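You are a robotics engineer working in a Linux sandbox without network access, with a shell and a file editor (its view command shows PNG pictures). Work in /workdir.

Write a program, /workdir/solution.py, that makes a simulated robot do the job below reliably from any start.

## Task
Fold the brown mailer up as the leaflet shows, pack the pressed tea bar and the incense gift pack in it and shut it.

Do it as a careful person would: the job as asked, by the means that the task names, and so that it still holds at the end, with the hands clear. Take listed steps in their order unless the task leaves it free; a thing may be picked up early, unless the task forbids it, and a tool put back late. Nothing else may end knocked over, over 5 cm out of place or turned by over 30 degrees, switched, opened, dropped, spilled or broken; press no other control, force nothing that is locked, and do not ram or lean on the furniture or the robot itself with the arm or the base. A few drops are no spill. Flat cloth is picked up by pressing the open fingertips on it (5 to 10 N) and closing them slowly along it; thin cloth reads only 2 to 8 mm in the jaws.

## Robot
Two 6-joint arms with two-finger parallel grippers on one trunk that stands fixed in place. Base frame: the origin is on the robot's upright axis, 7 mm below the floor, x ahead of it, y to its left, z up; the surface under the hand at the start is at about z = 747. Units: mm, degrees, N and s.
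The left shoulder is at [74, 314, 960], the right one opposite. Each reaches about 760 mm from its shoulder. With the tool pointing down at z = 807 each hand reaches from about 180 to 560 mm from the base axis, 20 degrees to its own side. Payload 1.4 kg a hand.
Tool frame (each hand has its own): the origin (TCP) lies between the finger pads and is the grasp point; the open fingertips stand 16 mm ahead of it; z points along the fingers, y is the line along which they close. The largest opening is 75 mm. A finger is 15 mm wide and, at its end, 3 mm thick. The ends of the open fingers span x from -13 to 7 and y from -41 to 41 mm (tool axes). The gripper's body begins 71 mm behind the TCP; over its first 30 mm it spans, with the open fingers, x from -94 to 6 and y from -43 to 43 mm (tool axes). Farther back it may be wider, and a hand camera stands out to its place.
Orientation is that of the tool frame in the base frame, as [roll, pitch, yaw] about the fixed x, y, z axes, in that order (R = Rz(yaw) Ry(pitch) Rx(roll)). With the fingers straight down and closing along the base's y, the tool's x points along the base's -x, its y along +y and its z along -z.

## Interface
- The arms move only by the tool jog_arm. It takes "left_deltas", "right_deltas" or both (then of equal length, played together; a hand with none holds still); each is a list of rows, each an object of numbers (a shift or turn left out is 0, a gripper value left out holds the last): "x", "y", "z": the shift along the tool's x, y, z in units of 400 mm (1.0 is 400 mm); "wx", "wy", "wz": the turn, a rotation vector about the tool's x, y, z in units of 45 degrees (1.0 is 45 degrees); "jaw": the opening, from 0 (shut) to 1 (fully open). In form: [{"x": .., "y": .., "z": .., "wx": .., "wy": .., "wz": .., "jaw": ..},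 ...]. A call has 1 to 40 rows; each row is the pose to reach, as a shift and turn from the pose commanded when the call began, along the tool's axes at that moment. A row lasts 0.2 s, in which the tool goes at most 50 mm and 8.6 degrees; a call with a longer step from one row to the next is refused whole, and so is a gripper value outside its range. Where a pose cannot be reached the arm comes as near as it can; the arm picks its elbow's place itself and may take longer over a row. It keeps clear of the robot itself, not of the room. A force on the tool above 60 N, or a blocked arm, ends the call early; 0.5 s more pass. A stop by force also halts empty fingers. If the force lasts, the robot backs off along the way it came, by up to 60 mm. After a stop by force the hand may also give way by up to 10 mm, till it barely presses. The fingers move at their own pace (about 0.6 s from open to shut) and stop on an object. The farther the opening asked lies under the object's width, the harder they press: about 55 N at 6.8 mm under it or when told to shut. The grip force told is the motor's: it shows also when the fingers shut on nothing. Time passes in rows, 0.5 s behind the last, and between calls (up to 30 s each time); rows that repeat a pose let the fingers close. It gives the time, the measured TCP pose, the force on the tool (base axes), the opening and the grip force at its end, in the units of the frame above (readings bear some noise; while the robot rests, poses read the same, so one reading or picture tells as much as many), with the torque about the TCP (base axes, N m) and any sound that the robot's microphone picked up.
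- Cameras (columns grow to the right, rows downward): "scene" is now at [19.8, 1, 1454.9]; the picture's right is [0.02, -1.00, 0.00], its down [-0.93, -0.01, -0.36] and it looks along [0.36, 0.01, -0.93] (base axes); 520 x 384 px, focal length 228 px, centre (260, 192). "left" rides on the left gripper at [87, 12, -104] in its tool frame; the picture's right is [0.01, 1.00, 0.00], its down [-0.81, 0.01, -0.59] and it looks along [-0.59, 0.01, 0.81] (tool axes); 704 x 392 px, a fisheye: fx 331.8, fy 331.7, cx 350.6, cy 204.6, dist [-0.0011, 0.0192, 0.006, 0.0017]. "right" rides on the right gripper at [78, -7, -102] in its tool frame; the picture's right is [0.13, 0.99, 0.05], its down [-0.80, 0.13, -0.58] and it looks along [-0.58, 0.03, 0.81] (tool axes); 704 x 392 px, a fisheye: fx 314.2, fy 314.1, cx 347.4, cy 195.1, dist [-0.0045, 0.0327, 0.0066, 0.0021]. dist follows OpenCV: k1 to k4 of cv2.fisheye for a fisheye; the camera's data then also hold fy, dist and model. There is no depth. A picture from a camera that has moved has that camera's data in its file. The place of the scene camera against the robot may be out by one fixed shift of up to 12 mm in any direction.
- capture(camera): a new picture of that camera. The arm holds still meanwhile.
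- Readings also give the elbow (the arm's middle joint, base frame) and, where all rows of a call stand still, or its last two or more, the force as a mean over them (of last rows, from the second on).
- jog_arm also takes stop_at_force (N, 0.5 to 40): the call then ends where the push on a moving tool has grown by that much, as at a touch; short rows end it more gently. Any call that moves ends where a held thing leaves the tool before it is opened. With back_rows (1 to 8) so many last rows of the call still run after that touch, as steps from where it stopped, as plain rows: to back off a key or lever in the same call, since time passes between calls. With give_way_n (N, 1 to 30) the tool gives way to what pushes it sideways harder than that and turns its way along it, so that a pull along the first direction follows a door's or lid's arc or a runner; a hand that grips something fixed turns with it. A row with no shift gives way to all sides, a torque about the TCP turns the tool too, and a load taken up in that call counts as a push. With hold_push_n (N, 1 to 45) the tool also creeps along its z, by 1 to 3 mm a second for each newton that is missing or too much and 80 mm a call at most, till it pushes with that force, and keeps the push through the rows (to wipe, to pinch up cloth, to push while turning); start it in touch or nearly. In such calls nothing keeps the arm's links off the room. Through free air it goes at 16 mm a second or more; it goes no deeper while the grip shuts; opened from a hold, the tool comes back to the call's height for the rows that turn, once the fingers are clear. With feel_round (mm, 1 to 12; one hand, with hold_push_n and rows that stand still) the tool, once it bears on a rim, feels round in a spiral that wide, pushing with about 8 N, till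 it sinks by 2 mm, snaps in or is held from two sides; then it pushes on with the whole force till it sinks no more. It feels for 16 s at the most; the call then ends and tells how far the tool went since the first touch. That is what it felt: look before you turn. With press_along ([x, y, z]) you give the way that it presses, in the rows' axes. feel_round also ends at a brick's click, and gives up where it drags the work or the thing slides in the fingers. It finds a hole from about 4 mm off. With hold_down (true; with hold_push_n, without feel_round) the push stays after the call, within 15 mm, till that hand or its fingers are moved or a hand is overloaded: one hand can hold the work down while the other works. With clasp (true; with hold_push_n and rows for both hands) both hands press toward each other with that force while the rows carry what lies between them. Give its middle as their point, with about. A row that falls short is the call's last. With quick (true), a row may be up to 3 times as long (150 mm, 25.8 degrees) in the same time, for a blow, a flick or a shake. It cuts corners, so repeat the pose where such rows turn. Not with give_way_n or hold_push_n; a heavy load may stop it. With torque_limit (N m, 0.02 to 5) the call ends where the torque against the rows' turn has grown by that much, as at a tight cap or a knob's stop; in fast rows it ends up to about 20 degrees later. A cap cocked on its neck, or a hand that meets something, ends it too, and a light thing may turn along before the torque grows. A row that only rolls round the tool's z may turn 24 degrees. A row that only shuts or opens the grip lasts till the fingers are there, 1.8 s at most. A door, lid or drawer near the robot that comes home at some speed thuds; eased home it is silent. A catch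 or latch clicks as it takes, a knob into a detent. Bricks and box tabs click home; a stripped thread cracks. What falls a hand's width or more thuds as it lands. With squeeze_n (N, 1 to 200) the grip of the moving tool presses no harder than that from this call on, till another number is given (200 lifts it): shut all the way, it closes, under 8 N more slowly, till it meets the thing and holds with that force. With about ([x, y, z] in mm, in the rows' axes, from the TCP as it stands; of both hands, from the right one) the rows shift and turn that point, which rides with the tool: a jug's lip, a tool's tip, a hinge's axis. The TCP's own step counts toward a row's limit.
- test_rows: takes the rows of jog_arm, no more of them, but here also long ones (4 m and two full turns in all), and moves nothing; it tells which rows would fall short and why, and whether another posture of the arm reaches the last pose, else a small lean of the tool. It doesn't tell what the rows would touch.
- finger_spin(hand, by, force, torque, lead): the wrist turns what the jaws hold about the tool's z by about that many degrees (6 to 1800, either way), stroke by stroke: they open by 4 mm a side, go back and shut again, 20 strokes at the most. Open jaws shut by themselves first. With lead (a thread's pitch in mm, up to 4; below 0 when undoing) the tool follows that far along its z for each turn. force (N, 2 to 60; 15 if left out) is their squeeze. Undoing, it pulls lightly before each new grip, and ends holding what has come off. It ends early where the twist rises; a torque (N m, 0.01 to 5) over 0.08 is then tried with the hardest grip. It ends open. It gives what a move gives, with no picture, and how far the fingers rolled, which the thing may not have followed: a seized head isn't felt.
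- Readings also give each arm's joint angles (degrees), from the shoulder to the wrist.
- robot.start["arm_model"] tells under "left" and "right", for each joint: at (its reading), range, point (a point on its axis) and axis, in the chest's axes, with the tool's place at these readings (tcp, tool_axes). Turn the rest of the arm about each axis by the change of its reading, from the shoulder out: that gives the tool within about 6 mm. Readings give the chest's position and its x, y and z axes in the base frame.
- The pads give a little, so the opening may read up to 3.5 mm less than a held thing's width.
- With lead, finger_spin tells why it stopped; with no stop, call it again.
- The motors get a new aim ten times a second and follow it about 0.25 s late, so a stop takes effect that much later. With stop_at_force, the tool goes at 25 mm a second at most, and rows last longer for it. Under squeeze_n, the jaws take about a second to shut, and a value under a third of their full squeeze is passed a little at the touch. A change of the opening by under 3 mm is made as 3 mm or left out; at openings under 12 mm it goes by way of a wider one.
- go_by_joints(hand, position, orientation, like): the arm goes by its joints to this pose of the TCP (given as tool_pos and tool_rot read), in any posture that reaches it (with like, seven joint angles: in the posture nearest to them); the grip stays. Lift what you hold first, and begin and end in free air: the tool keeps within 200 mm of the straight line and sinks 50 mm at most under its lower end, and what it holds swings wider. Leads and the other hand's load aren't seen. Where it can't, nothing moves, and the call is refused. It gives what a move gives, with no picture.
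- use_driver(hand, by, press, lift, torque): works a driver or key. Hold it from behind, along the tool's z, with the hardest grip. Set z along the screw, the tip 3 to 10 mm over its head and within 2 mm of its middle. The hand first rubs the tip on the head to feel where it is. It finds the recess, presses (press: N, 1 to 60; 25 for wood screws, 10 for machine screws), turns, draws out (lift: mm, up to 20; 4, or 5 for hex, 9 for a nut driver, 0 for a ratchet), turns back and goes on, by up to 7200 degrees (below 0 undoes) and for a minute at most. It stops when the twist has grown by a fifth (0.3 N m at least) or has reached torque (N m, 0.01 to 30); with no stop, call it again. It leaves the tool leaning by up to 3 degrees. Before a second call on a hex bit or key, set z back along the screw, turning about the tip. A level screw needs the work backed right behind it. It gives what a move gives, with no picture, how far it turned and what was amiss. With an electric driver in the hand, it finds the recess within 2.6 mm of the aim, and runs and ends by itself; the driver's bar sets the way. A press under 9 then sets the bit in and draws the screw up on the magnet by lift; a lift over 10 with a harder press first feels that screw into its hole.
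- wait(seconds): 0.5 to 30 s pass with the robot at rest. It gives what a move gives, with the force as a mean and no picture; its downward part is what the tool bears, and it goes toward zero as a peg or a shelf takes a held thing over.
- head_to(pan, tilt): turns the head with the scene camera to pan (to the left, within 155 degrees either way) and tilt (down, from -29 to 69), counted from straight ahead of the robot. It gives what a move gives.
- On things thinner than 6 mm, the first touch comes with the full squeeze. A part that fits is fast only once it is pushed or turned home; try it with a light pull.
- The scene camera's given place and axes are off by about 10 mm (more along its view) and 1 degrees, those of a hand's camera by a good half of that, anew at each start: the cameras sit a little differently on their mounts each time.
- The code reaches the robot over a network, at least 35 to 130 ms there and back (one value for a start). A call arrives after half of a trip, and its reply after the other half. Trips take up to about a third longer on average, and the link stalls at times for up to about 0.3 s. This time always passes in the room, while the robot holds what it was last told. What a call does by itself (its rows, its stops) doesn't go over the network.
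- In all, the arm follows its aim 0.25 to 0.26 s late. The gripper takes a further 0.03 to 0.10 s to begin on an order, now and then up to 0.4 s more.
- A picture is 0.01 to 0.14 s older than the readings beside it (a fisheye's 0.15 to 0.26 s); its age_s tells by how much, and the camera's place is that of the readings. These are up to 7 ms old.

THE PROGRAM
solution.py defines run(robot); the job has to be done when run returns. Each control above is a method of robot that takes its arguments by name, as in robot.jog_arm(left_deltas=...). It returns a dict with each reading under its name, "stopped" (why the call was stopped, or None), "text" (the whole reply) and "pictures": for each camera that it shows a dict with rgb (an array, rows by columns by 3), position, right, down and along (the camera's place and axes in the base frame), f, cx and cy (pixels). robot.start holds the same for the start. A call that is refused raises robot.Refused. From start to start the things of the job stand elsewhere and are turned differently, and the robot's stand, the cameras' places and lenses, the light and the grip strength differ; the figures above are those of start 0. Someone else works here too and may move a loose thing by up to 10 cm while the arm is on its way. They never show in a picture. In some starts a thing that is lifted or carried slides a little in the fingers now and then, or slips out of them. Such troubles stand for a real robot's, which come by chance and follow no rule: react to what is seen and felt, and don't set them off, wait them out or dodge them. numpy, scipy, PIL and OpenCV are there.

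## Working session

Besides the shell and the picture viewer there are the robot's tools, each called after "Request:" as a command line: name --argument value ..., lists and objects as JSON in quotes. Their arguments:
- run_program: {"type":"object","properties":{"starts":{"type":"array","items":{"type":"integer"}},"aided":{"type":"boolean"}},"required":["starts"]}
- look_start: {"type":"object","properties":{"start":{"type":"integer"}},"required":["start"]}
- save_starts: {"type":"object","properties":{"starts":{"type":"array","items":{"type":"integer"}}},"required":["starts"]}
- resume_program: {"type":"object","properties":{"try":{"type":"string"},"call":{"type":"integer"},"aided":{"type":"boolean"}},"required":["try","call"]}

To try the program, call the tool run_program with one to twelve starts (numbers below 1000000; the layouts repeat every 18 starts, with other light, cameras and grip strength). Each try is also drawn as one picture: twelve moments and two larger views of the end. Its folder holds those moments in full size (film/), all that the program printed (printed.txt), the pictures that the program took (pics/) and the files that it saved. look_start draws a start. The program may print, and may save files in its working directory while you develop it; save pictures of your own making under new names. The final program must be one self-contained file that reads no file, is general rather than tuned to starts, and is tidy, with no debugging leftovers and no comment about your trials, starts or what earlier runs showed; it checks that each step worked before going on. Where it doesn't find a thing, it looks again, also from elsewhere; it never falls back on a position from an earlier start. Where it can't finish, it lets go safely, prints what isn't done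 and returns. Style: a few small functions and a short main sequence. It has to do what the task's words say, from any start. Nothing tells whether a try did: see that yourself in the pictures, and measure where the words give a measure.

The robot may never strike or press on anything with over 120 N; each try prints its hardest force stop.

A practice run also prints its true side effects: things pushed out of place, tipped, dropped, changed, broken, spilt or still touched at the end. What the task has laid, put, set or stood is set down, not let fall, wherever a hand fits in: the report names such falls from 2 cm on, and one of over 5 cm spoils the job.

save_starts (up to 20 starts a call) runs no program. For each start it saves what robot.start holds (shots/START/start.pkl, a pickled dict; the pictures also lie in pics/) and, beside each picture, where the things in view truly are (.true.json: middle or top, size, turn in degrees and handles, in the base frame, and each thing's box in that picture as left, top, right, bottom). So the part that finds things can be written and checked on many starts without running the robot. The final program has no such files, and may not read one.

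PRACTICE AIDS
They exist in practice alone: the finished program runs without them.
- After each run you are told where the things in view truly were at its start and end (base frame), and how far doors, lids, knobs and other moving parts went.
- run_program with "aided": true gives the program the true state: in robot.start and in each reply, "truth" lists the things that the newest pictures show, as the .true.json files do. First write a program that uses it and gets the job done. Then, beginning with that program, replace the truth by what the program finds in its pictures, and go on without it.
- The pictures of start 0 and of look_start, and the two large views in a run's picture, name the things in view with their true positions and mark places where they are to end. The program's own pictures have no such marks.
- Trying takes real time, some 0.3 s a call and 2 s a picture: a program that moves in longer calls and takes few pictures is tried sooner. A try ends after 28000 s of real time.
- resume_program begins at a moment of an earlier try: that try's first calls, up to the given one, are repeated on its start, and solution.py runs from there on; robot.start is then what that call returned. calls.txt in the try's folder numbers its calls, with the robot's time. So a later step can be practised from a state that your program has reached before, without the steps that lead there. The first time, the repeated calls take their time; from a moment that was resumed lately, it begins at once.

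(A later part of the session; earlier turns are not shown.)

```bash
cd /workdir && ./a 082_start90 358 530 | grep -v "^ *pic" | cut -c1-200
```

```text
360 | 
MARK ears 360
> raise_side 1 @360
361 l[-200.9 -62.8 91.4] F[0 1 0] g50.0/0 r[237.9 -10.9 49.1] F[0 0 0] g0.0/42 | 
362 l[-27.3 -63.7 90.4] F[-2 -2 -1] g50.0/0 r[237.9 -11. 49. ] F[-1 0 0] g0.0/42 | 
364 l[-30.1 -63. 28.1] F[0 0 0] g2.2/55 r[234.3 -13.5 3. ] F[0 0 1] g0.0/42 | F=85 M(394, -1, 749, -91, 0)
366 l[-34.1 -63.7 40. ] F[2 1 0] g2.2/54 | F=83 Lo=4 M(394, 2, 760, -90, 5)
367 r[207.3 -11.1 4. ] F[1 1 -2] g0.0/42 | 
368 l[-31. -64.5 26.6] F[-3 -1 13] g2.2/55 | Ri=2.9 F=86 Rt=3.4 Ro=7 Lo=1 M(394, 2, 749, -90, 0)
369 r[91.3 -9.3 67.2] F[6 -2 2] g0.0/43 | Rt=4.8 Ri=1.4 Ro=92 Rfe=115 Rbe=94 M(396, 8, 749, -89, 0)
370 l[-36.9 -64.1 26.3] F[-2 0 19] g2.2/55 r[93.8 -11.3 89.6] F[1 0 -1] g0.0/42 | Rt=3.0 Ro=90 Rfe=92 Rbe=89
371 l[-37.3 -64.2 26.6] F[-6 1 20] g2.2/55 r[84.6 -10.8 92. ] F[3 -1 2] g0.0/42 | Ri=7.9 Rt=10.2 Ro=91 Rbe=91 right hand out of reach, approached as far as the arm can: row 3 (row 3: the arm would mee
MISHAP a hand fell short
372 l[-17.6 -73.7 2.8] F[0 1 7] g10.3/0 | Ri=4.0 F=85 Rt=3.8 Rfe=87 Ro=64 Rbe=84 M(379, 59, 749, -88, 0)
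373 l[-19.5 -81.8 53. ] F[0 0 -1] g10.1/0 | Ri=2.0 Rt=2.1 F=84 Ro=56 M(376, 78, 749, -89, 0)
374 r[79.1 -9.9 95.5] F[0 0 0] g7.9/0 | M(377, 89, 749, -90, 0)
375 r[118.7 -22.2 149.7] F[-1 -1 -1] g7.9/0 | Ro=48 Rt=1.3 M(376, 90, 749, -90, 0)
376 l[-180.2 -78.2 36.9] F[2 2 -1] g10.1/0 r[195. -23.1 144.9] F[-1 -2 1] g7.9/0 | Lfe=90 M(380, 94, 749, -91, 0)
377 | 
378 | 
379 l[-279.8 28. 148.3] F[1 -2 -1] g74.7/0 r[280.6 29.3 149.5] F[-1 -2 0] g74.9/0 | Lfe=89 Tk=19 M(380, 95, 749, -91, 0)
 look 382 pics 2 (771, [0, 0, 0]) [379.9 95.8] -91 err [-0.1 0.8] -0.2 Rfe=11 Rt=5 Lfe=13 | true F=83 B=65 Tk=19 Rfe=86 Rbe=84 Ro=48 Lfe=89 Lbe=83
carry left [-25, -1] 4
383 r[375.7 58.8 154.8] F[0 -2 0] g74.9/0 | 
384 r[498. -120.3 213.9] F[-1 1 1] g74.9/0 | 
385 l[-199. -62.4 120. ] F[0 3 1] g69.7/0 | 
386 l[-23.7 -59. 117. ] F[-3 -2 0] g69.7/0 | 
388 l[-25.7 -57. 16.4] F[0 -2 0] g2.2/55 | F=90 Rfe=88 M(377, 96, 749, -91, 0)
389 l[72.5 -37.3 20.3] F[-2 -2 1] g2.2/55 | F=88 M(395, -2, 751, -90, 2)
390 l[-24.8 -59.3 118.3] F[0 -1 -1] g59.8/0 | F=84 Lo=0 M(395, -2, 749, -90, 0)
391 l[-198.1 -57.4 119.9] F[1 0 1] g59.8/0 r[399.5 -146.8 213.9] F[-1 1 0] g74.9/0 | 
392 l[-280.3 29.6 149.2] F[1 -3 -1] g75.1/0 r[279. 29.5 149.2] F[0 -2 -1] g74.9/0 | 
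 look 395 pics 6 (831, [0, 0, 0]) [395.5 -0.6] -90 err [0.5 1.4] 0.0 Rfe=10 Lfe=12 | true 
396 r[205.6 -11.5 39.3] F[0 0 2] g0.0/41 | 
> press_ears -1 @397
398 l[-168.4 7.3 101.9] F[0 0 1] g59.0/0 | 
400 l[-78.2 6.4 70.7] F[-1 1 1] g59.0/0 | 
401 l[-79.1 7.2 60.8] F[0 0 5] g58.9/0 | B=72 M(403, -2, 749, -90, 0)
402 l[-79.3 7. 57.3] F[-2 2 10] g44.8/0 | F=85 B=76 M(404, -2, 749, -90, 0)
403 l[-79.7 6. 53.2] F[-1 1 17] g31.1/0 | F=91 B=81 M(403, -2, 749, -90, 0)
404 l[-79.2 6. 55.9] F[0 3 12] g31.5/0 | Lbe=82
405 l[-79. 5.9 55.8] F[-1 3 13] g31.5/0 | B=80
 glance 376 [6.4 -1.1 0. ] -89.9 ('F', 87, 92) ('B', 81, 80)
> bend_side 1 @407
408 r[90.3 -9.2 63.3] F[2 -1 0] g65.2/0 | Rt=46.4 Ri=11.3 Ro=90 Rfe=91 Rbe=90
409 r[92.7 -14.5 50. ] F[1 -2 12] g36.4/3 | Rt=78.7 Ro=87 Ri=16.9 Rbe=91
410 | 
411 l[-81.2 -2.1 53.4] F[-1 1 17] g24.8/0 | Ri=14.1 Lbe=81 Rbe=89 F=93 B=81
> roll_side 1 @411
412 r[78.9 -4.4 55.6] F[1 0 0] g50.6/0 | 
413 r[75.4 7.7 52.9] F[3 0 3] g47.5/0 | Ri=21.4 Lfe=95 Lbe=89 Rbe=91 F=91 M(412, 4, 749, -84, 0)
414 r[77.6 8.1 39. ] F[2 -1 3] g37.8/1 | Rt=78.0 Ri=53.5 Ro=89 Rbe=92
415 r[83.1 3. 27.5] F[-1 0 0] g29.0/1 | Ri=83.7 Rt=73.9 Lfe=98 Lbe=91 Rbe=89 M(411, 6, 749, -84, 0)
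416 r[82.3 -0.2 22.4] F[-2 1 2] g25.2/0 | Ri=86.0 Rt=75.3
417 r[108.7 -14.7 20.5] F[-6 0 5] g9.7/55 | Rfe=90 Ri=110.4 Ro=90 Rt=69.6 Lfe=68 Lbe=78 M(404, -17, 749, -88, 0)
418 r[104.8 -9.7 21.4] F[6 -5 3] g8.8/50 | Ri=108.0 Rt=72.2 Lfe=74 Rbe=90 B=82 M(406, -12, 749, -87, 0)
> sink_tabs 1 @418
419 r[108.5 -15.5 18. ] F[5 -3 10] g11.2/36 | Ri=102.7 Rt=77.6 Lfe=74 M(405, -11, 749, -88, 0)
420 r[105.6 -14.9 18.4] F[6 -2 11] g14.9/35 | Ri=100.7 Rt=79.7 Lfe=75 M(404, -11, 749, -88, 0) heard: click, click
421 r[106.8 -16.2 18.6] F[4 -2 12] g18.2/35 | Lfe=76 M(403, -10, 749, -89, 0)
422 r[107.3 -16.9 22.8] F[8 -2 15] g20.9/35 | Lfe=78 Lbe=80 Lo=1 M(403, -10, 751, -89, 1)
424 | Lfe=78 M(403, -9, 751, -89, 1)
425 r[97.7 -3.1 30.3] F[-1 0 -1] g30.2/0 | Rt=78.5 Lfe=81 Lbe=82 Lo=3 M(403, -9, 753, -89, 3)
426 r[180.3 -9.7 115.6] F[-1 2 -1] g42.3/0 | B=84 M(403, -9, 752, -89, 2)
> press_home 1 @426
427 r[169. -18.2 101.4] F[-2 -2 1] g39.2/0 | Lfe=80 Lbe=81 Lo=2
429 r[78.9 -20.8 73.8] F[0 -1 1] g39.2/0 | M(403, -9, 751, -89, 2)
430 r[80.9 -22.2 60.5] F[1 -3 23] g39.2/0 | Rt=90.9 Lfe=79 Ri=89.5 Lo=1 B=88 M(402, -8, 749, -89, 0)
431 l[-147.3 -10.8 137.1] F[0 -1 -2] g27.2/0 r[148.2 -19.5 148.5] F[-1 0 0] g39.2/0 | Rt=89.8 Lfe=82 M(399, -8, 749, -87, 0)
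432 l[-200.4 -11.2 129.7] F[1 -3 0] g27.2/0 r[200.2 -18.5 140.9] F[-1 -2 0] g39.2/0 | 
433 l[-280.3 29.5 149.8] F[0 0 -2] g75.1/0 r[280.8 29.1 151.4] F[1 2 -1] g75.1/0 | 
 look 436 pics 15 (958, [0, 0, 0]) [400.3 -6.8] -87 err [1.3 1.2] 0.5 Rfe=8 Rbe=-7 Lfe=18 | true F=91 B=88 Rfe=90 Rbe=90 Ro=90 Rt=90 Ri=90 Lfe=82 Lbe=81
437 | 
MARK side1 437
> press_home 1 @437
438 r[167.1 -19.5 100.7] F[-1 1 1] g40.0/0 | 
440 r[78.3 -19.7 72.8] F[0 0 2] g40.0/0 | 
441 r[81.8 -20.4 60.5] F[1 -2 25] g40.0/0 | Rt=91.0 M(401, -7, 749, -87, 0)
> fold_ear back ear -1 @441
442 l[-201.7 -10.3 78.6] F[-1 1 0] g0.0/42 | 
443 l[-157.7 -12.6 58.4] F[0 0 2] g0.0/42 | 
445 l[-138.2 31.4 27.4] F[-1 -1 1] g0.0/42 | 
446 l[-131. 39.1 27. ] F[0 -1 1] g0.0/42 | 
447 l[-117.8 20. 29.3] F[0 2 -2] g0.0/43 | 
448 l[-96.5 15.3 26.7] F[-1 1 1] g0.0/42 | Lbe=97
449 l[-82.7 25. 21.3] F[-3 -1 3] g0.0/42 | Lbe=121 Lw=-4
450 l[-76.8 36.3 17.2] F[-5 -3 1] g0.0/42 | Lbe=133 Lw=-7 M(406, -9, 749, -88, 0)
451 | Lbe=132 Lw=-6 M(407, -9, 749, -89, 0)
452 l[-170.7 7.2 36.7] F[1 2 -3] g0.0/42 | Lfe=74 Lbe=83 F=89 Lw=-1 M(406, -9, 749, -89, 0)
> fold_ear front ear -1 @452
453 l[-200.2 13.9 77.8] F[1 -2 0] g0.0/42 | Lid=-1 M(407, -9, 749, -89, 0)
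454 l[-156.3 11.3 60.4] F[0 0 2] g0.0/42 | 
 MISSING 455 276 pic 20
456 l[-135.6 -33.3 25.9] F[0 -2 1] g0.0/42 | 
457 l[-131.4 -38.2 27.3] F[0 -1 0] g0.0/42 | 
458 l[-116.7 -20.5 29.6] F[-1 0 0] g0.0/42 | 
459 l[-96.8 -18.2 24.4] F[-1 1 0] g0.0/42 | Lfe=98
460 l[-82. -20.9 18. ] F[-1 1 0] g0.0/43 | Lfe=134
461 l[-72.3 -28.9 11.5] F[-2 0 2] g0.0/43 | Lfe=160 M(406, -9, 749, -89, 0)
462 | 
463 l[-170.2 -7.1 36.6] F[1 -1 -2] g0.0/43 | Lfe=96
464 r[147.5 -17.4 150.9] F[-1 -1 -1] g40.0/0 | Rt=89.9 M(406, -8, 749, -89, 0)
465 l[-169.8 -8.3 36.9] F[1 0 -1] g0.0/42 r[199.2 -21.7 140.5] F[-1 -2 0] g40.0/0 | 
466 l[-279.3 46.4 149.9] F[0 0 -2] g75.1/0 r[280.3 12.3 150.4] F[0 0 -2] g75.1/0 | 
 look 469 pics 21 (891, [0, 0, 0]) [407.2 -6.7] -88 err [1.2 1.3] 0.6 Rfe=8 Rbe=-8 Lfe=-8 | true F=89 Lfe=96 Lbe=83
> raise_side -1 @469
470 l[-237.2 -11.9 49.7] F[0 0 1] g0.0/42 r[198.5 -60. 90.8] F[0 1 0] g50.4/0 | 
471 l[-237. -13.4 48.9] F[1 0 0] g0.0/42 r[29.3 -56.3 89.9] F[2 -2 0] g50.4/0 | 
473 l[-233.2 -15. 2.3] F[0 -1 0] g0.0/42 r[29.1 -57. 30.2] F[2 0 0] g2.2/55 | M(405, -8, 750, -89, 1)
475 r[33. -58.5 39.8] F[-2 2 -1] g2.2/55 | M(404, -11, 761, -89, 5)
476 l[-206.5 -11.2 4.5] F[0 1 -2] g0.0/42 | 
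477 r[30.1 -57.9 28.3] F[3 -2 14] g2.2/55 | Li=3.6 Lt=4.2 Lo=8 M(405, -10, 749, -89, 1)
478 l[-93.1 -8.1 66.8] F[-7 -2 3] g0.0/43 | Lt=5.7 Li=1.4 F=88 Lo=91 Lbe=92 M(405, -16, 749, -91, 0)
479 l[-95.2 -10.9 89.4] F[-1 0 -2] g0.0/42 r[35.5 -59.2 28.3] F[4 1 20] g2.2/55 | Lt=2.6 Lo=89 Lbe=89
480 l[-90.8 -10.1 90.4] F[-1 0 0] g0.0/42 r[39.8 -57.8 31.6] F[2 1 1] g2.2/55 | Li=4.5 Lt=5.4 Lo=90 M(405, -17, 749, -91, 0) stopped in row 3 (left hand): the arm was blocked (arm near the other arm);
MISHAP stopped in row 3 (left hand): the arm was blocked (arm near the other arm); the commanded pose is now the measured one
481 l[-90.6 -10.7 90.7] F[0 1 -1] g7.9/0 | Li=6.0 Lt=7.1
482 l[-128.9 -23.3 148.3] F[1 -1 -2] g7.9/0 | Li=1.2 Lt=1.1 Lo=49 M(405, -16, 749, -91, 0)
483 r[35.9 -58.7 31.4] F[-1 1 0] g10.3/0 | 
484 r[35.8 -59.1 99.4] F[0 1 -1] g10.3/0 | 
485 l[-201.4 -21.5 145.5] F[1 -2 0] g7.9/0 r[197.6 -62.6 99.9] F[-1 3 0] g10.3/0 | Lbe=84
486 | 
487 | 
488 l[-280.5 36.2 147.8] F[0 -2 0] g74.7/0 r[280.1 21.6 149.2] F[-1 -2 -1] g74.5/0 | 
 look 491 pics 26 (838, [0, 0, 0]) [406.4 -15. ] -90 err [1.4 1. ] 0.7 Rfe=8 Rbe=-8 Lfe=-8 Lt=8 | true Lo=49
492 l[-205.9 -11.9 40.5] F[0 -1 1] g0.0/40 | 
> press_home 1 @493
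494 r[168.4 -19.9 100.4] F[-2 -1 2] g39.6/0 | 
496 r[78.8 -20.5 72.2] F[0 0 1] g39.6/0 | 
497 r[80.5 -22.6 59.8] F[0 0 23] g39.4/0 | Rt=91.0 M(408, -15, 749, -90, 0)
 glance 321 [1. 0.6 0. ] -90.3 ('F', 87, 88) ('B', 88, 88)
> bend_side -1 @499
500 l[-93.4 -8.7 63. ] F[-3 0 -1] g66.1/0 | Lt=45.4 Li=11.5 Lo=90 Lbe=90 M(408, -15, 749, -91, 0)
501 l[-96.4 -15.4 42.6] F[0 0 9] g36.4/3 | Lt=94.0 Lo=88 Li=21.7 Lbe=89
502 | Lt=98.8 Lfe=89 Li=25.3 M(408, -15, 749, -90, 0)
> roll_side -1 @502
503 l[-80.9 -8.7 48.7] F[-2 1 -1] g49.9/1 | Lt=87.6 Li=17.1 Lo=86 M(408, -15, 749, -91, 0)
504 l[-79.9 -7.8 40.8] F[-2 -3 1] g46.8/1 | Lt=95.7 Lfe=90 Lo=90 Lbe=90
505 l[-82.4 -4.3 31.3] F[-2 -2 3] g37.6/2 | Li=37.0 Lt=99.5
506 l[-86.8 -2.8 24.7] F[-3 -2 3] g27.5/2 | Li=55.4
507 l[-87.8 -3.4 24.3] F[1 -1 8] g23.8/8 | Li=60.5 Lt=98.4 M(408, -16, 749, -91, 0)
508 l[-96.7 -5.4 25.1] F[7 1 1] g12.4/47 | Li=112.4 Lt=63.6 M(407, -13, 749, -90, 0)
509 l[-98.9 -4.9 24.1] F[-4 -2 2] g8.5/55 | Li=105.5 Lt=74.8 M(407, -12, 749, -90, 0)
> sink_tabs -1 @509
510 l[-103.3 -7.3 21.8] F[0 -1 11] g9.7/36 | Li=101.6 Lt=78.7
511 l[-99.7 -4.8 22.2] F[-2 -1 13] g13.3/34 | Li=91.1 Lt=89.4 heard: click, click
512 l[-101.4 -5.1 22.1] F[-2 0 11] g17.1/33 | Li=86.5 Lt=94.0
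513 l[-102.9 -6. 21.7] F[-5 -1 11] g21.2/36 | 
515 | 
516 l[-98.9 -3.9 27.8] F[3 2 -1] g30.4/0 | Li=88.1 Lo=90 Lt=91.2 Ri=88.7 F=89 B=89
517 l[-180.4 -9.3 114.8] F[2 3 1] g41.9/0 | 
> press_home -1 @517
518 l[-168.4 -17.3 102.4] F[0 -3 0] g39.1/0 | 
520 l[-77.9 -19.8 72.7] F[0 0 1] g39.1/0 | 
521 l[-81.3 -24.1 58.8] F[-1 -3 22] g38.7/0 | Lo=90
522 l[-147.4 -18.4 151.9] F[1 0 -2] g39.1/0 r[148.8 -19. 151.2] F[0 0 -2] g39.6/0 | Lo=90 M(406, -12, 749, -91, 0)
523 l[-200.1 -18.6 143.8] F[1 -1 0] g39.1/0 r[199.6 -18.4 140.8] F[-2 -2 1] g39.6/0 | 
524 l[-279.8 28.4 150.6] F[0 -1 0] g75.1/0 r[280.1 30.8 150.9] F[1 -1 -1] g74.5/0 | 
 look 527 pics 35 (897, [0, 0, 0]) [406.8 -10.5] -91 err [0.8 1.5] 0.2 Rfe=8 Rbe=-10 Lbe=-8 | true B=89 Lfe=90 Lbe=90 Lo=90 Lt=91 Li=88
528 | 
MARK side-1 528
END 528 | true F=89 B=89 Tk=19 Rfe=90 Rbe=90 Ro=90 Rt=91 Ri=89 Lfe=90 Lbe=90 Lo=90 Lt=91 Li=88
```

```bash
cd /workdir && ./a 080_start90 378 400 | cut -c1-200; grep -h "^371" runs/082_start90/all.txt | cut -c150-500; for s in 97 91 92 93 95 102 103 105 106; do echo == $s; grep -A5 "> bend_side" runs/080_start$s/all.txt | grep -v "^--\|^>" | sed 's/  */ /g;s/\[ /[/g;s/ [LR][fb]e=[0-9-]*//g' | cut -c1-120; done
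```

```text
378 l[-168.1 7.5 102.4] F[1 0 0] g59.0/0 | 
380 l[-77.4 6.5 71.8] F[0 -1 2] g59.0/0 | 
381 l[-78.4 7. 60.9] F[-1 0 4] g58.9/0 | B=73 M(405, 5, 749, -89, 0)
382 l[-79.2 6.8 56.9] F[-2 1 10] g44.5/0 | F=85 B=76
383 l[-79.6 5.9 53.5] F[-2 1 17] g31.7/0 | F=90 B=81
384 l[-78.2 5.9 56.3] F[1 3 12] g32.0/0 | 
385 l[-78.6 5.7 56.1] F[0 4 12] g31.9/0 | Lbe=82 F=90 B=80
 glance 369 [6.8 -1. 0. ] -88.9 ('F', 87, 90) ('B', 81, 80)
> bend_side 1 @387
388 r[112.2 -9.8 88.1] F[1 0 -2] g0.0/42 | Ro=83 Rbe=88
389 r[113. -13. 71.5] F[2 2 0] g34.2/0 | Rt=6.3 Ri=4.0 Ro=90 Rbe=90
390 r[104.4 -19.4 62.2] F[3 -1 0] g34.0/0 | Lfe=107 Lbe=90 Rfe=93 F=91 B=81 M(397, 14, 749, -94, 0)
391 r[100. -21.8 53.9] F[5 -3 8] g37.3/0 | Rt=3.2 Ri=1.5 Lfe=120 Lbe=98 Rbe=91 F=93 B=83 M(395, 21, 749, -95, 0)
392 r[114. -42.1 12.9] F[1 -1 5] g34.4/0 | Lfe=128 Ro=68 Rt=1.4 Rbe=85 B=83 M(398, 26, 749, -92, 0)
393 | 
394 l[-81.6 -7.3 52. ] F[-1 1 16] g25.7/0 | Lfe=127 Lbe=90 B=83
> roll_side 1 @394
395 r[96.7 -13.9 38.1] F[4 0 -2] g49.3/0 | Lfe=136 Ro=90 Lbe=92 Rbe=91 M(407, 33, 749, -87, 0)
396 r[94.1 -2.5 39.6] F[6 -2 4] g46.1/0 | Lfe=142 Rt=7.5 Lbe=95 Ri=5.2 M(413, 38, 749, -83, 0)
397 r[85.3 -10. 24.5] F[2 -1 1] g39.2/0 | Lfe=166 Ro=85 Rt=3.0 Rfe=92 F=80 Rbe=89 Ri=2.4 Lbe=88 Lo=0 B=85 Rw=-1 M(401, 65, 749, -88, 0)
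398 r[89.3 -7.3 18.1] F[2 -1 0] g29.5/0 | Ro=83
399 r[89. -7.8 16.7] F[-1 0 0] g24.5/0 | 
400 r[94.7 -10. 20.7] F[0 0 -1] g0.0/43 | Ro=70 Rbe=86
ed as far as the arm can: row 3 (row 3: the arm would meet the other arm; short by 4.0 mm and 1.0 degrees)
== 97
389 r[110.7 -11. 87. ] F[0 0 -2] g0.0/37 | Ro=83
390 r[112.2 -13.7 70.8] F[1 2 -1] g34.7/0 | Rt=4.7 Ri=2.9 Ro=90
391 r[108.7 -16.3 62.4] F[7 0 3] g34.7/0 | Rt=14.1 Ri=6.8
392 r[103. -19.5 53.4] F[8 -2 8] g37.4/0 | Rt=5.2 Ri=1.3 F=93 B=81 M(391, 16, 736, -91, 0)
393 r[97. -12.1 53.1] F[8 -3 17] g35.5/3 | Rt=6.1 M(394, 21, 736, -89, 0)
442 r[110.8 -11.6 86.7] F[0 0 -1] g0.0/37 | Ro=83
443 r[112.5 -13.6 69.9] F[2 2 0] g34.7/0 | Rt=6.2 Ri=3.9 Ro=90
444 r[105.7 -16.1 64.4] F[6 -2 4] g34.7/0 | Rt=21.6 Ri=9.3
445 r[98.4 -16.1 55.7] F[3 0 5] g37.8/0 | Rt=60.4
446 r[95.5 -15.5 45.9] F[2 -1 11] g35.5/2 | Rt=94.7 Ri=15.4
532 l[-110.8 -12.3 85.6] F[-1 0 -1] g0.0/41 | Lo=84
533 l[-112.9 -12.3 69.7] F[-2 1 1] g35.1/0 | Lt=7.1 Li=4.9 Lo=90
534 l[-104.8 -14.6 64.4] F[-5 -1 2] g35.1/0 | Lt=26.2 Li=10.3
535 l[-99.3 -14.1 55.6] F[-3 0 6] g38.2/1 | Lt=59.6
536 l[-97.3 -13.6 43.5] F[-2 -1 9] g35.9/2 | Lt=98.7 Li=14.0
== 91
370 r[111.6 -11.4 87.7] F[0 -1 -1] g0.0/38 | Ro=84
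371 r[111.3 -12.3 75.1] F[2 1 0] g34.6/0 | Ri=5.5 Rt=7.4 Ro=90
372 r[102.5 -14.8 69. ] F[4 1 2] g34.6/0 | Rt=22.1 Ri=11.3
373 r[95.4 -14.6 59.6] F[2 1 5] g37.8/2 | Rt=48.6
374 r[95.8 -14.4 42.9] F[-1 1 7] g35.3/2 | Rt=78.5 Ro=87 Ri=40.0
460 l[-111.7 -12.3 85.7] F[-1 -1 -2] g0.0/44 | Lo=82
461 l[-110.8 -12.5 73.1] F[-2 2 -1] g34.4/0 | Li=4.6 Lt=6.2 Lo=90
462 l[-104.7 -15.3 65.5] F[-5 -1 4] g34.4/0 | Lt=20.1 Li=10.3
463 l[-97.3 -14.5 55.9] F[-3 -1 4] g37.4/1 | Lt=55.7
464 l[-97.7 -14.2 43.4] F[1 0 7] g35.1/2 | Lt=98.9 Lo=88 Li=14.9
== 92
367 r[113. -11.9 86.8] F[1 -1 -1] g0.0/42 | Ro=83
368 r[111.7 -13.3 74.1] F[2 2 1] g34.8/0 | Ri=5.2 Rt=7.3 Ro=90
369 r[101.5 -13.7 70.3] F[3 0 4] g34.8/0 | Rt=23.8 Ri=11.6
370 r[94.9 -13.4 61.7] F[2 0 4] g38.2/1 | Rt=47.7
371 r[98.1 -13.5 47. ] F[1 0 11] g35.8/3 | Rt=91.2 Ro=82 Ri=15.5
459 l[-111.5 -11.4 85.4] F[-1 1 -2] g0.0/42 | Lo=83
460 l[-111.3 -11.5 73.6] F[-2 3 1] g34.8/0 | Li=5.3 Lt=7.5 Lo=90
461 l[-101.2 -11.7 69.5] F[-3 0 1] g34.8/0 | Lt=23.6 Li=11.8
462 l[-95.4 -11.4 60.9] F[-1 2 4] g38.2/1 | Lt=47.0
463 l[-99.1 -10.9 46.3] F[-3 -1 9] g35.8/3 | Lt=92.0 Lo=82 Li=14.0
== 93
400 r[111.8 -11.4 85.6] F[0 0 -1] g0.0/37 | Ro=84
401 r[113.2 -12.5 72.3] F[2 2 -1] g34.6/0 | Rt=7.2 Ri=5.1 Ro=90
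402 r[104.1 -14.1 67.6] F[4 -2 3] g34.6/0 | Rt=25.0 Ri=10.9
403 r[97.8 -14.1 58.5] F[2 2 4] g37.8/1 | Rt=55.9 M(401, 3, 742, -88, 0)
404 r[99. -13.9 44.6] F[1 0 10] g35.3/2 | Rt=93.6 Ro=87 Ri=24.2
490 l[-110.5 -11.3 86.1] F[-1 -1 -2] g0.0/41 | Lo=85
491 l[-111.7 -11.7 72.4] F[-3 2 0] g34.3/0 | Lt=9.6 Li=6.7 Lo=90
492 l[-103. -12.1 68.2] F[-4 0 3] g34.3/0 | Lt=27.4 Li=11.0
493 l[-96.7 -11.3 57.7] F[-2 0 3] g37.4/0 | Lt=60.6
494 l[-98.7 -11.3 43.2] F[-1 1 8] g35.0/2 | Lt=98.9 Lo=88 Li=23.0
== 95
347 r[112.1 -10.5 86. ] F[1 -1 -3] g0.0/44 | Ro=82
348 r[112.2 -12.1 73.3] F[1 2 0] g34.4/0 | Ri=4.0 Rt=6.0 Ro=90
349 r[105.2 -13.5 66.7] F[6 -2 2] g34.4/0 | Rt=21.2 Ri=10.2
350 r[98. -13.2 56.7] F[3 -1 5] g37.7/1 | Rt=59.1
351 r[98.6 -12.9 44.3] F[2 0 9] g35.1/2 | Rt=98.3 Ro=89 Ri=21.2
437 l[-109.8 -12.4 87.3] F[0 -1 -1] g0.0/39 | Lo=86
438 l[-111.3 -11.9 74.3] F[-2 0 1] g34.8/0 | Lt=9.4 Li=7.0 Lo=90
439 l[-99.9 -12.7 68.8] F[-5 0 3] g34.8/0 | Lt=30.4 Li=11.6
440 l[-94.9 -12.3 60.3] F[-2 1 4] g38.1/1 | Lt=53.0
441 l[-98.7 -12.2 46.1] F[-2 0 9] g35.5/2 | Lt=88.5 Lo=84 Li=22.3
== 102
402 r[110. -12.4 86.2] F[1 0 -1] g0.0/44 | Ro=84
403 r[110.8 -13.1 72.9] F[1 2 2] g34.6/0 | Rt=8.0 Ri=5.6 Ro=90
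404 r[102.5 -14.7 66.6] F[4 0 4] g34.6/0 | Rt=26.3 Ri=10.9
405 r[95.8 -14.5 55.3] F[2 1 4] g37.8/1 | Rt=62.7
406 r[97.5 -13.8 42.8] F[1 0 9] g35.5/2 | Rt=91.2 Ro=89 Ri=33.4
492 l[-111.9 -11.8 86.6] F[-1 -2 -2] g0.0/44 | Lo=84
493 l[-113. -12.3 72.8] F[-1 2 0] g34.2/0 | Lt=8.4 Li=6.4 Lo=90 M(401, 8, 749, -90, 0)
494 l[-103.3 -14. 67.7] F[-4 1 3] g34.2/0 | Lt=27.7 Li=11.0
495 l[-97.1 -14.1 57.8] F[-3 0 5] g37.4/1 | Lt=58.3
496 l[-98.5 -14.5 43.6] F[-1 1 9] g34.9/2 | Lt=93.8 Lo=88 Li=26.0
== 103
413 r[111.6 -11.6 88.4] F[0 0 -1] g0.0/42 | Ro=82
414 r[112.3 -13.2 71.7] F[1 1 -1] g34.2/0 | Ri=3.0 Rt=4.7 Ro=90
415 r[102.8 -15.3 66.7] F[6 -1 2] g34.0/0 | Rt=22.6 Ri=10.6
416 r[96. -15.1 57.9] F[3 0 6] g37.2/1 | Rt=53.8
417 r[96.2 -15.1 46.5] F[0 0 8] g34.8/3 | Rt=92.2 Ro=88 Ri=14.1
505 l[-111.1 -10.9 85.7] F[-2 2 -1] g0.0/42 | Lo=84
506 l[-112.8 -11.9 71.6] F[-2 1 0] g34.8/0 | Lt=7.8 Li=5.7 Lo=90
507 l[-105.4 -13.2 66.4] F[-5 -1 2] g34.8/0 | Lt=25.7 Li=10.4
508 l[-98.3 -13.3 54.5] F[-3 1 3] g37.8/0 | Lt=68.7
509 l[-99.1 -12.5 44.7] F[-2 0 9] g35.4/2 | Lt=99.0 Lo=89 Li=17.7
== 105
376 r[111.5 -12.9 86.7] F[1 0 0] g0.0/42 | Ro=83
377 r[112.4 -11.9 73.9] F[2 2 -1] g34.1/0 | Ri=4.0 Rt=5.8 Ro=90
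378 r[104.6 -15.1 66.9] F[6 0 3] g34.1/0 | Rt=21.9 Ri=10.3
379 r[97.6 -15. 57.2] F[2 0 6] g37.5/1 | Rt=56.3
380 r[98.2 -14.7 44.5] F[0 -1 8] g35.0/2 | Rt=93.4 Ro=88 Ri=24.6
466 l[-112.2 -12. 86.5] F[0 0 -1] g0.0/40 | Lo=82 M(400, -11, 749, -91, 0)
467 l[-111.4 -12.3 74.2] F[-1 3 0] g35.0/0 | Lt=7.1 Li=5.0 Lo=90
468 l[-105.1 -14.2 66.9] F[-5 1 3] g35.0/0 | Lt=20.2 Li=10.3
469 l[-97.8 -14. 57.3] F[-3 0 6] g38.4/1 | Lt=55.3
470 l[-98.7 -14. 45.3] F[0 -1 11] g36.0/3 | Lt=95.0 Lo=87 Li=15.5
== 106
414 r[110.5 -11.3 87.6] F[1 -1 -2] g0.0/45 | Ro=84
415 r[110.6 -11.8 74.6] F[2 1 0] g34.4/0 | Rt=8.7 Ri=6.5 Ro=90
416 r[101.3 -12.3 71. ] F[4 -1 3] g34.2/0 | Rt=24.4 Ri=11.4
417 r[94. -12.1 61.4] F[2 1 4] g37.5/0 | Rt=53.6
418 r[96. -12.9 47.2] F[1 1 10] g35.0/2 | Rt=90.7 Ro=85 Ri=21.3
506 l[-110.5 -12.3 85.2] F[-2 0 -1] g0.0/41 | Lo=85
507 l[-111.2 -11.8 73.6] F[-2 0 -1] g34.7/0 | Lt=10.1 Li=7.0 Lo=90
508 l[-101.3 -12.3 69.1] F[-4 -1 4] g34.7/0 | Lt=29.7 Li=11.4
509 l[-95.4 -12.5 58.8] F[-1 2 5] g38.1/1 | Lt=60.9
510 l[-98.1 -12.2 44.2] F[-1 0 8] g35.6/2 | Lt=92.9 Lo=88 Li=30.4
```

```bash
cd /workdir && cat tmp/fb.py; python3 tmp/fb.py 080 082 069 070 2>&1 | cut -c1-200 | head -70
```

```text
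import sys,re,glob
for pat in sys.argv[1:]:
  for d in sorted(glob.glob('/workdir/runs/'+pat+'_*')):
    try: L=open(d+'/all.txt').read().split('\n')
    except: continue
    A={};o=[]
    for l in L:
        if re.match(r'\d+ ',l): A|={k:float(v) for k,v in re.findall(r'(\w+)=(-?[\d.]+)',l)}
        m=re.match(r'> (bend_side|roll_side|sink_tabs) (-?1)',l)
        if m:
            s='R' if m[2]=='1' else 'L'; g=lambda *k:'/'.join('%.0f'%A.get(x,0) for x in k)
            o.append({'bend_side':'| '+s+' '+g('F','B'),'roll_side':'b '+g(s+'o',s+'t',s+'i')+(' '+g('F','B'))*(s=='R'),'sink_tabs':'p '+g(s+'t')}[m[1]])
    if o: print(d[14:].replace('_start',' ').ljust(7),' '.join(o)[:110])
080 102 | R 89/84 b 89/98/37 91/86 p 71 | L 90/88 b 88/99/25 p 74
080 103 | R 85/87 b 88/99/13 87/88 p 73 | L 88/88 b 90/99/18 p 71
080 105 | R 88/84 b 88/99/28 89/87 p 70 | L 89/88 b 88/99/16 p 72
080 106 | R 87/88 b 86/91/22 90/90 p 71 | L 89/89 b 88/99/29 p 69
080 90  | R 90/80 b 68/1/2 93/83 | R 90/82 b 62/1/1 90/93 | R 89/82 b 64/1/1 90/93 | R 89/82 b 63/1/1 89/93
080 91  | R 89/80 b 87/81/42 89/83 p 78 | L 90/88 b 88/99/15 p 68
080 92  | R 88/86 b 83/91/16 89/87 p 72 | L 90/88 b 82/92/14 p 69
080 93  | R 89/86 b 88/98/25 91/89 p 69 | L 90/90 b 88/99/27 p 77
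080 95  | R 87/86 b 90/99/21 89/88 p 69 | L 89/88 b 85/89/22 p 69
080 97  | R 91/80 b 90/6/1 93/79 | R 88/85 b 90/100/15 90/87 p 76 | L 90/88 b 90/99/14 p 72
082 90  | R 91/80 b 87/79/14 93/81 p 72 | L 88/88 b 88/99/25 p 75
069 30  | R 84/83 b 91/96/29 87/85 p 77 | L 88/88 b 86/93/16 p 76
069 33  | R 88/86 b 85/89/24 89/87 p 69 | L 88/88 b 86/90/29 p 74
069 34  | R 88/83 b 88/96/34 90/85 p 71 | L 88/88 b 83/91/16 p 74
069 48  | R 82/87 b 88/95/42 85/88 p 71 | L 87/89 b 86/92/22 p 78
069 51  | R 87/89 b 87/93/30 89/90 p 70 | L 88/90 b 88/99/28 p 74
069 52  | R 88/85 b 85/94/13 88/87 p 72 | L 88/87 b 86/91/23 p 72
070 36  | R 88/86 b 88/98/27 91/88 p 70 | L 88/88 b 88/92/36 p 69
070 37  | R 87/84 b 88/99/20 90/87 p 72 | L 88/88 b 87/93/24 p 73
070 38  | R 85/88 b 88/98/16 88/89 p 74 | L 88/89 b 85/91/20 p 74
070 39  | R 90/83 b 88/92/42 91/85 p 77 | L 88/88 b 89/99/32 p 77
070 40  | R 89/83 b 68/1/1 92/88 | R 87/80 b 88/68/78 89/84 p 72 | L 90/88 b 89/99/20 p 73
070 41  | R 87/86 b 88/98/22 88/88 p 71 | L 88/88 b 86/91/26 p 70
070 42  | R 88/86 b 88/98/29 90/89 p 76 | L 88/89 b 87/99/24 p 77
070 43  | R 88/83 b 86/93/17 91/86 p 73 | L 88/88 b 88/99/23 p 72
070 44  | R 87/90 b 90/100/23 88/90 p 69 | L 87/91 b 90/99/29 p 72
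070 45  | R 92/86 b 85/92/17 92/86 p 69 | L 88/88 b 84/89/22 p 69
```

```bash
cd /workdir && python3 tmp/slide.py 080 082 069 070 2>&1 | cut -c1-200 | head -60
```

```text
080_start102  | 0 0 0 0 0 0 0 1 1 1 -3 -3
080_start103  | 0 0 0 0 0 0 0 0 0 0 0 0
080_start105  | 0 0 0 0 0 0 0 0 0 0 -6 -6
080_start106  | 0 0 0 0 0 0 0 0 0 0 -1 -1
080_start90   | 0 0 9 16 21 28 33 60 60 60 60 60 | 0 0 11 14 30 31 33 40 76 75 71 71
080_start91   | 0 0 0 0 0 -1 -1 -1 -1 -1 -5 -5
080_start92   | 0 0 0 0 0 0 0 1 1 1 0 0
080_start93   | 0 0 0 0 0 0 0 0 0 0 -1 -1
080_start95   | 0 0 0 0 0 0 0 0 0 0 -1 -1
080_start97   | 0 0 0 11 16 29 47 52 49 49 48 48 | 0 0 0 0 0 0 1 1 1 1 -4 -4
082_start90   | 0 0 0 6 6 8 8 -15 -10 -9 -9 -8
069_start30   | 0 0 0 1 1 1 1 1 3 4 -3 -3
069_start33   | 0 0 0 0 0 0 0 0 0 0 -1 -1
069_start34   | 0 0 0 0 0 -1 -1 -1 -1 -1 -6 -7
069_start48   | 0 0 0 0 0 0 0 0 0 0 -1 -1
069_start51   | 0 0 0 0 0 0 0 0 0 0 0 0
069_start52   | 0 0 0 0 0 0 0 0 0 0 0 -1
070_start36   | 0 0 0 1 1 0 1 1 1 1 -1 -2
070_start37   | 0 0 0 0 0 0 0 0 0 0 -2 -2
070_start38   | 0 0 0 0 0 0 0 0 0 0 0 0
070_start39   | 0 0 0 0 0 0 0 1 1 3 -14 -13
070_start40   | 0 0 3 14 18 24 29 44 44 44 44 44 | 0 0 0 0 0 -2 -2 -2 -2 -2 -20 -18
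070_start41   | 0 0 0 0 0 0 0 0 0 0 -1 -1
070_start42   | 0 0 0 0 0 0 0 0 0 0 -2 -2
070_start43   | 0 0 0 0 0 0 0 0 0 0 -5 -5
070_start44   | 0 0 0 0 0 0 0 0 0 0 0 0
070_start45   | 0 0 0 0 0 0 0 0 0 1 0 -1
```

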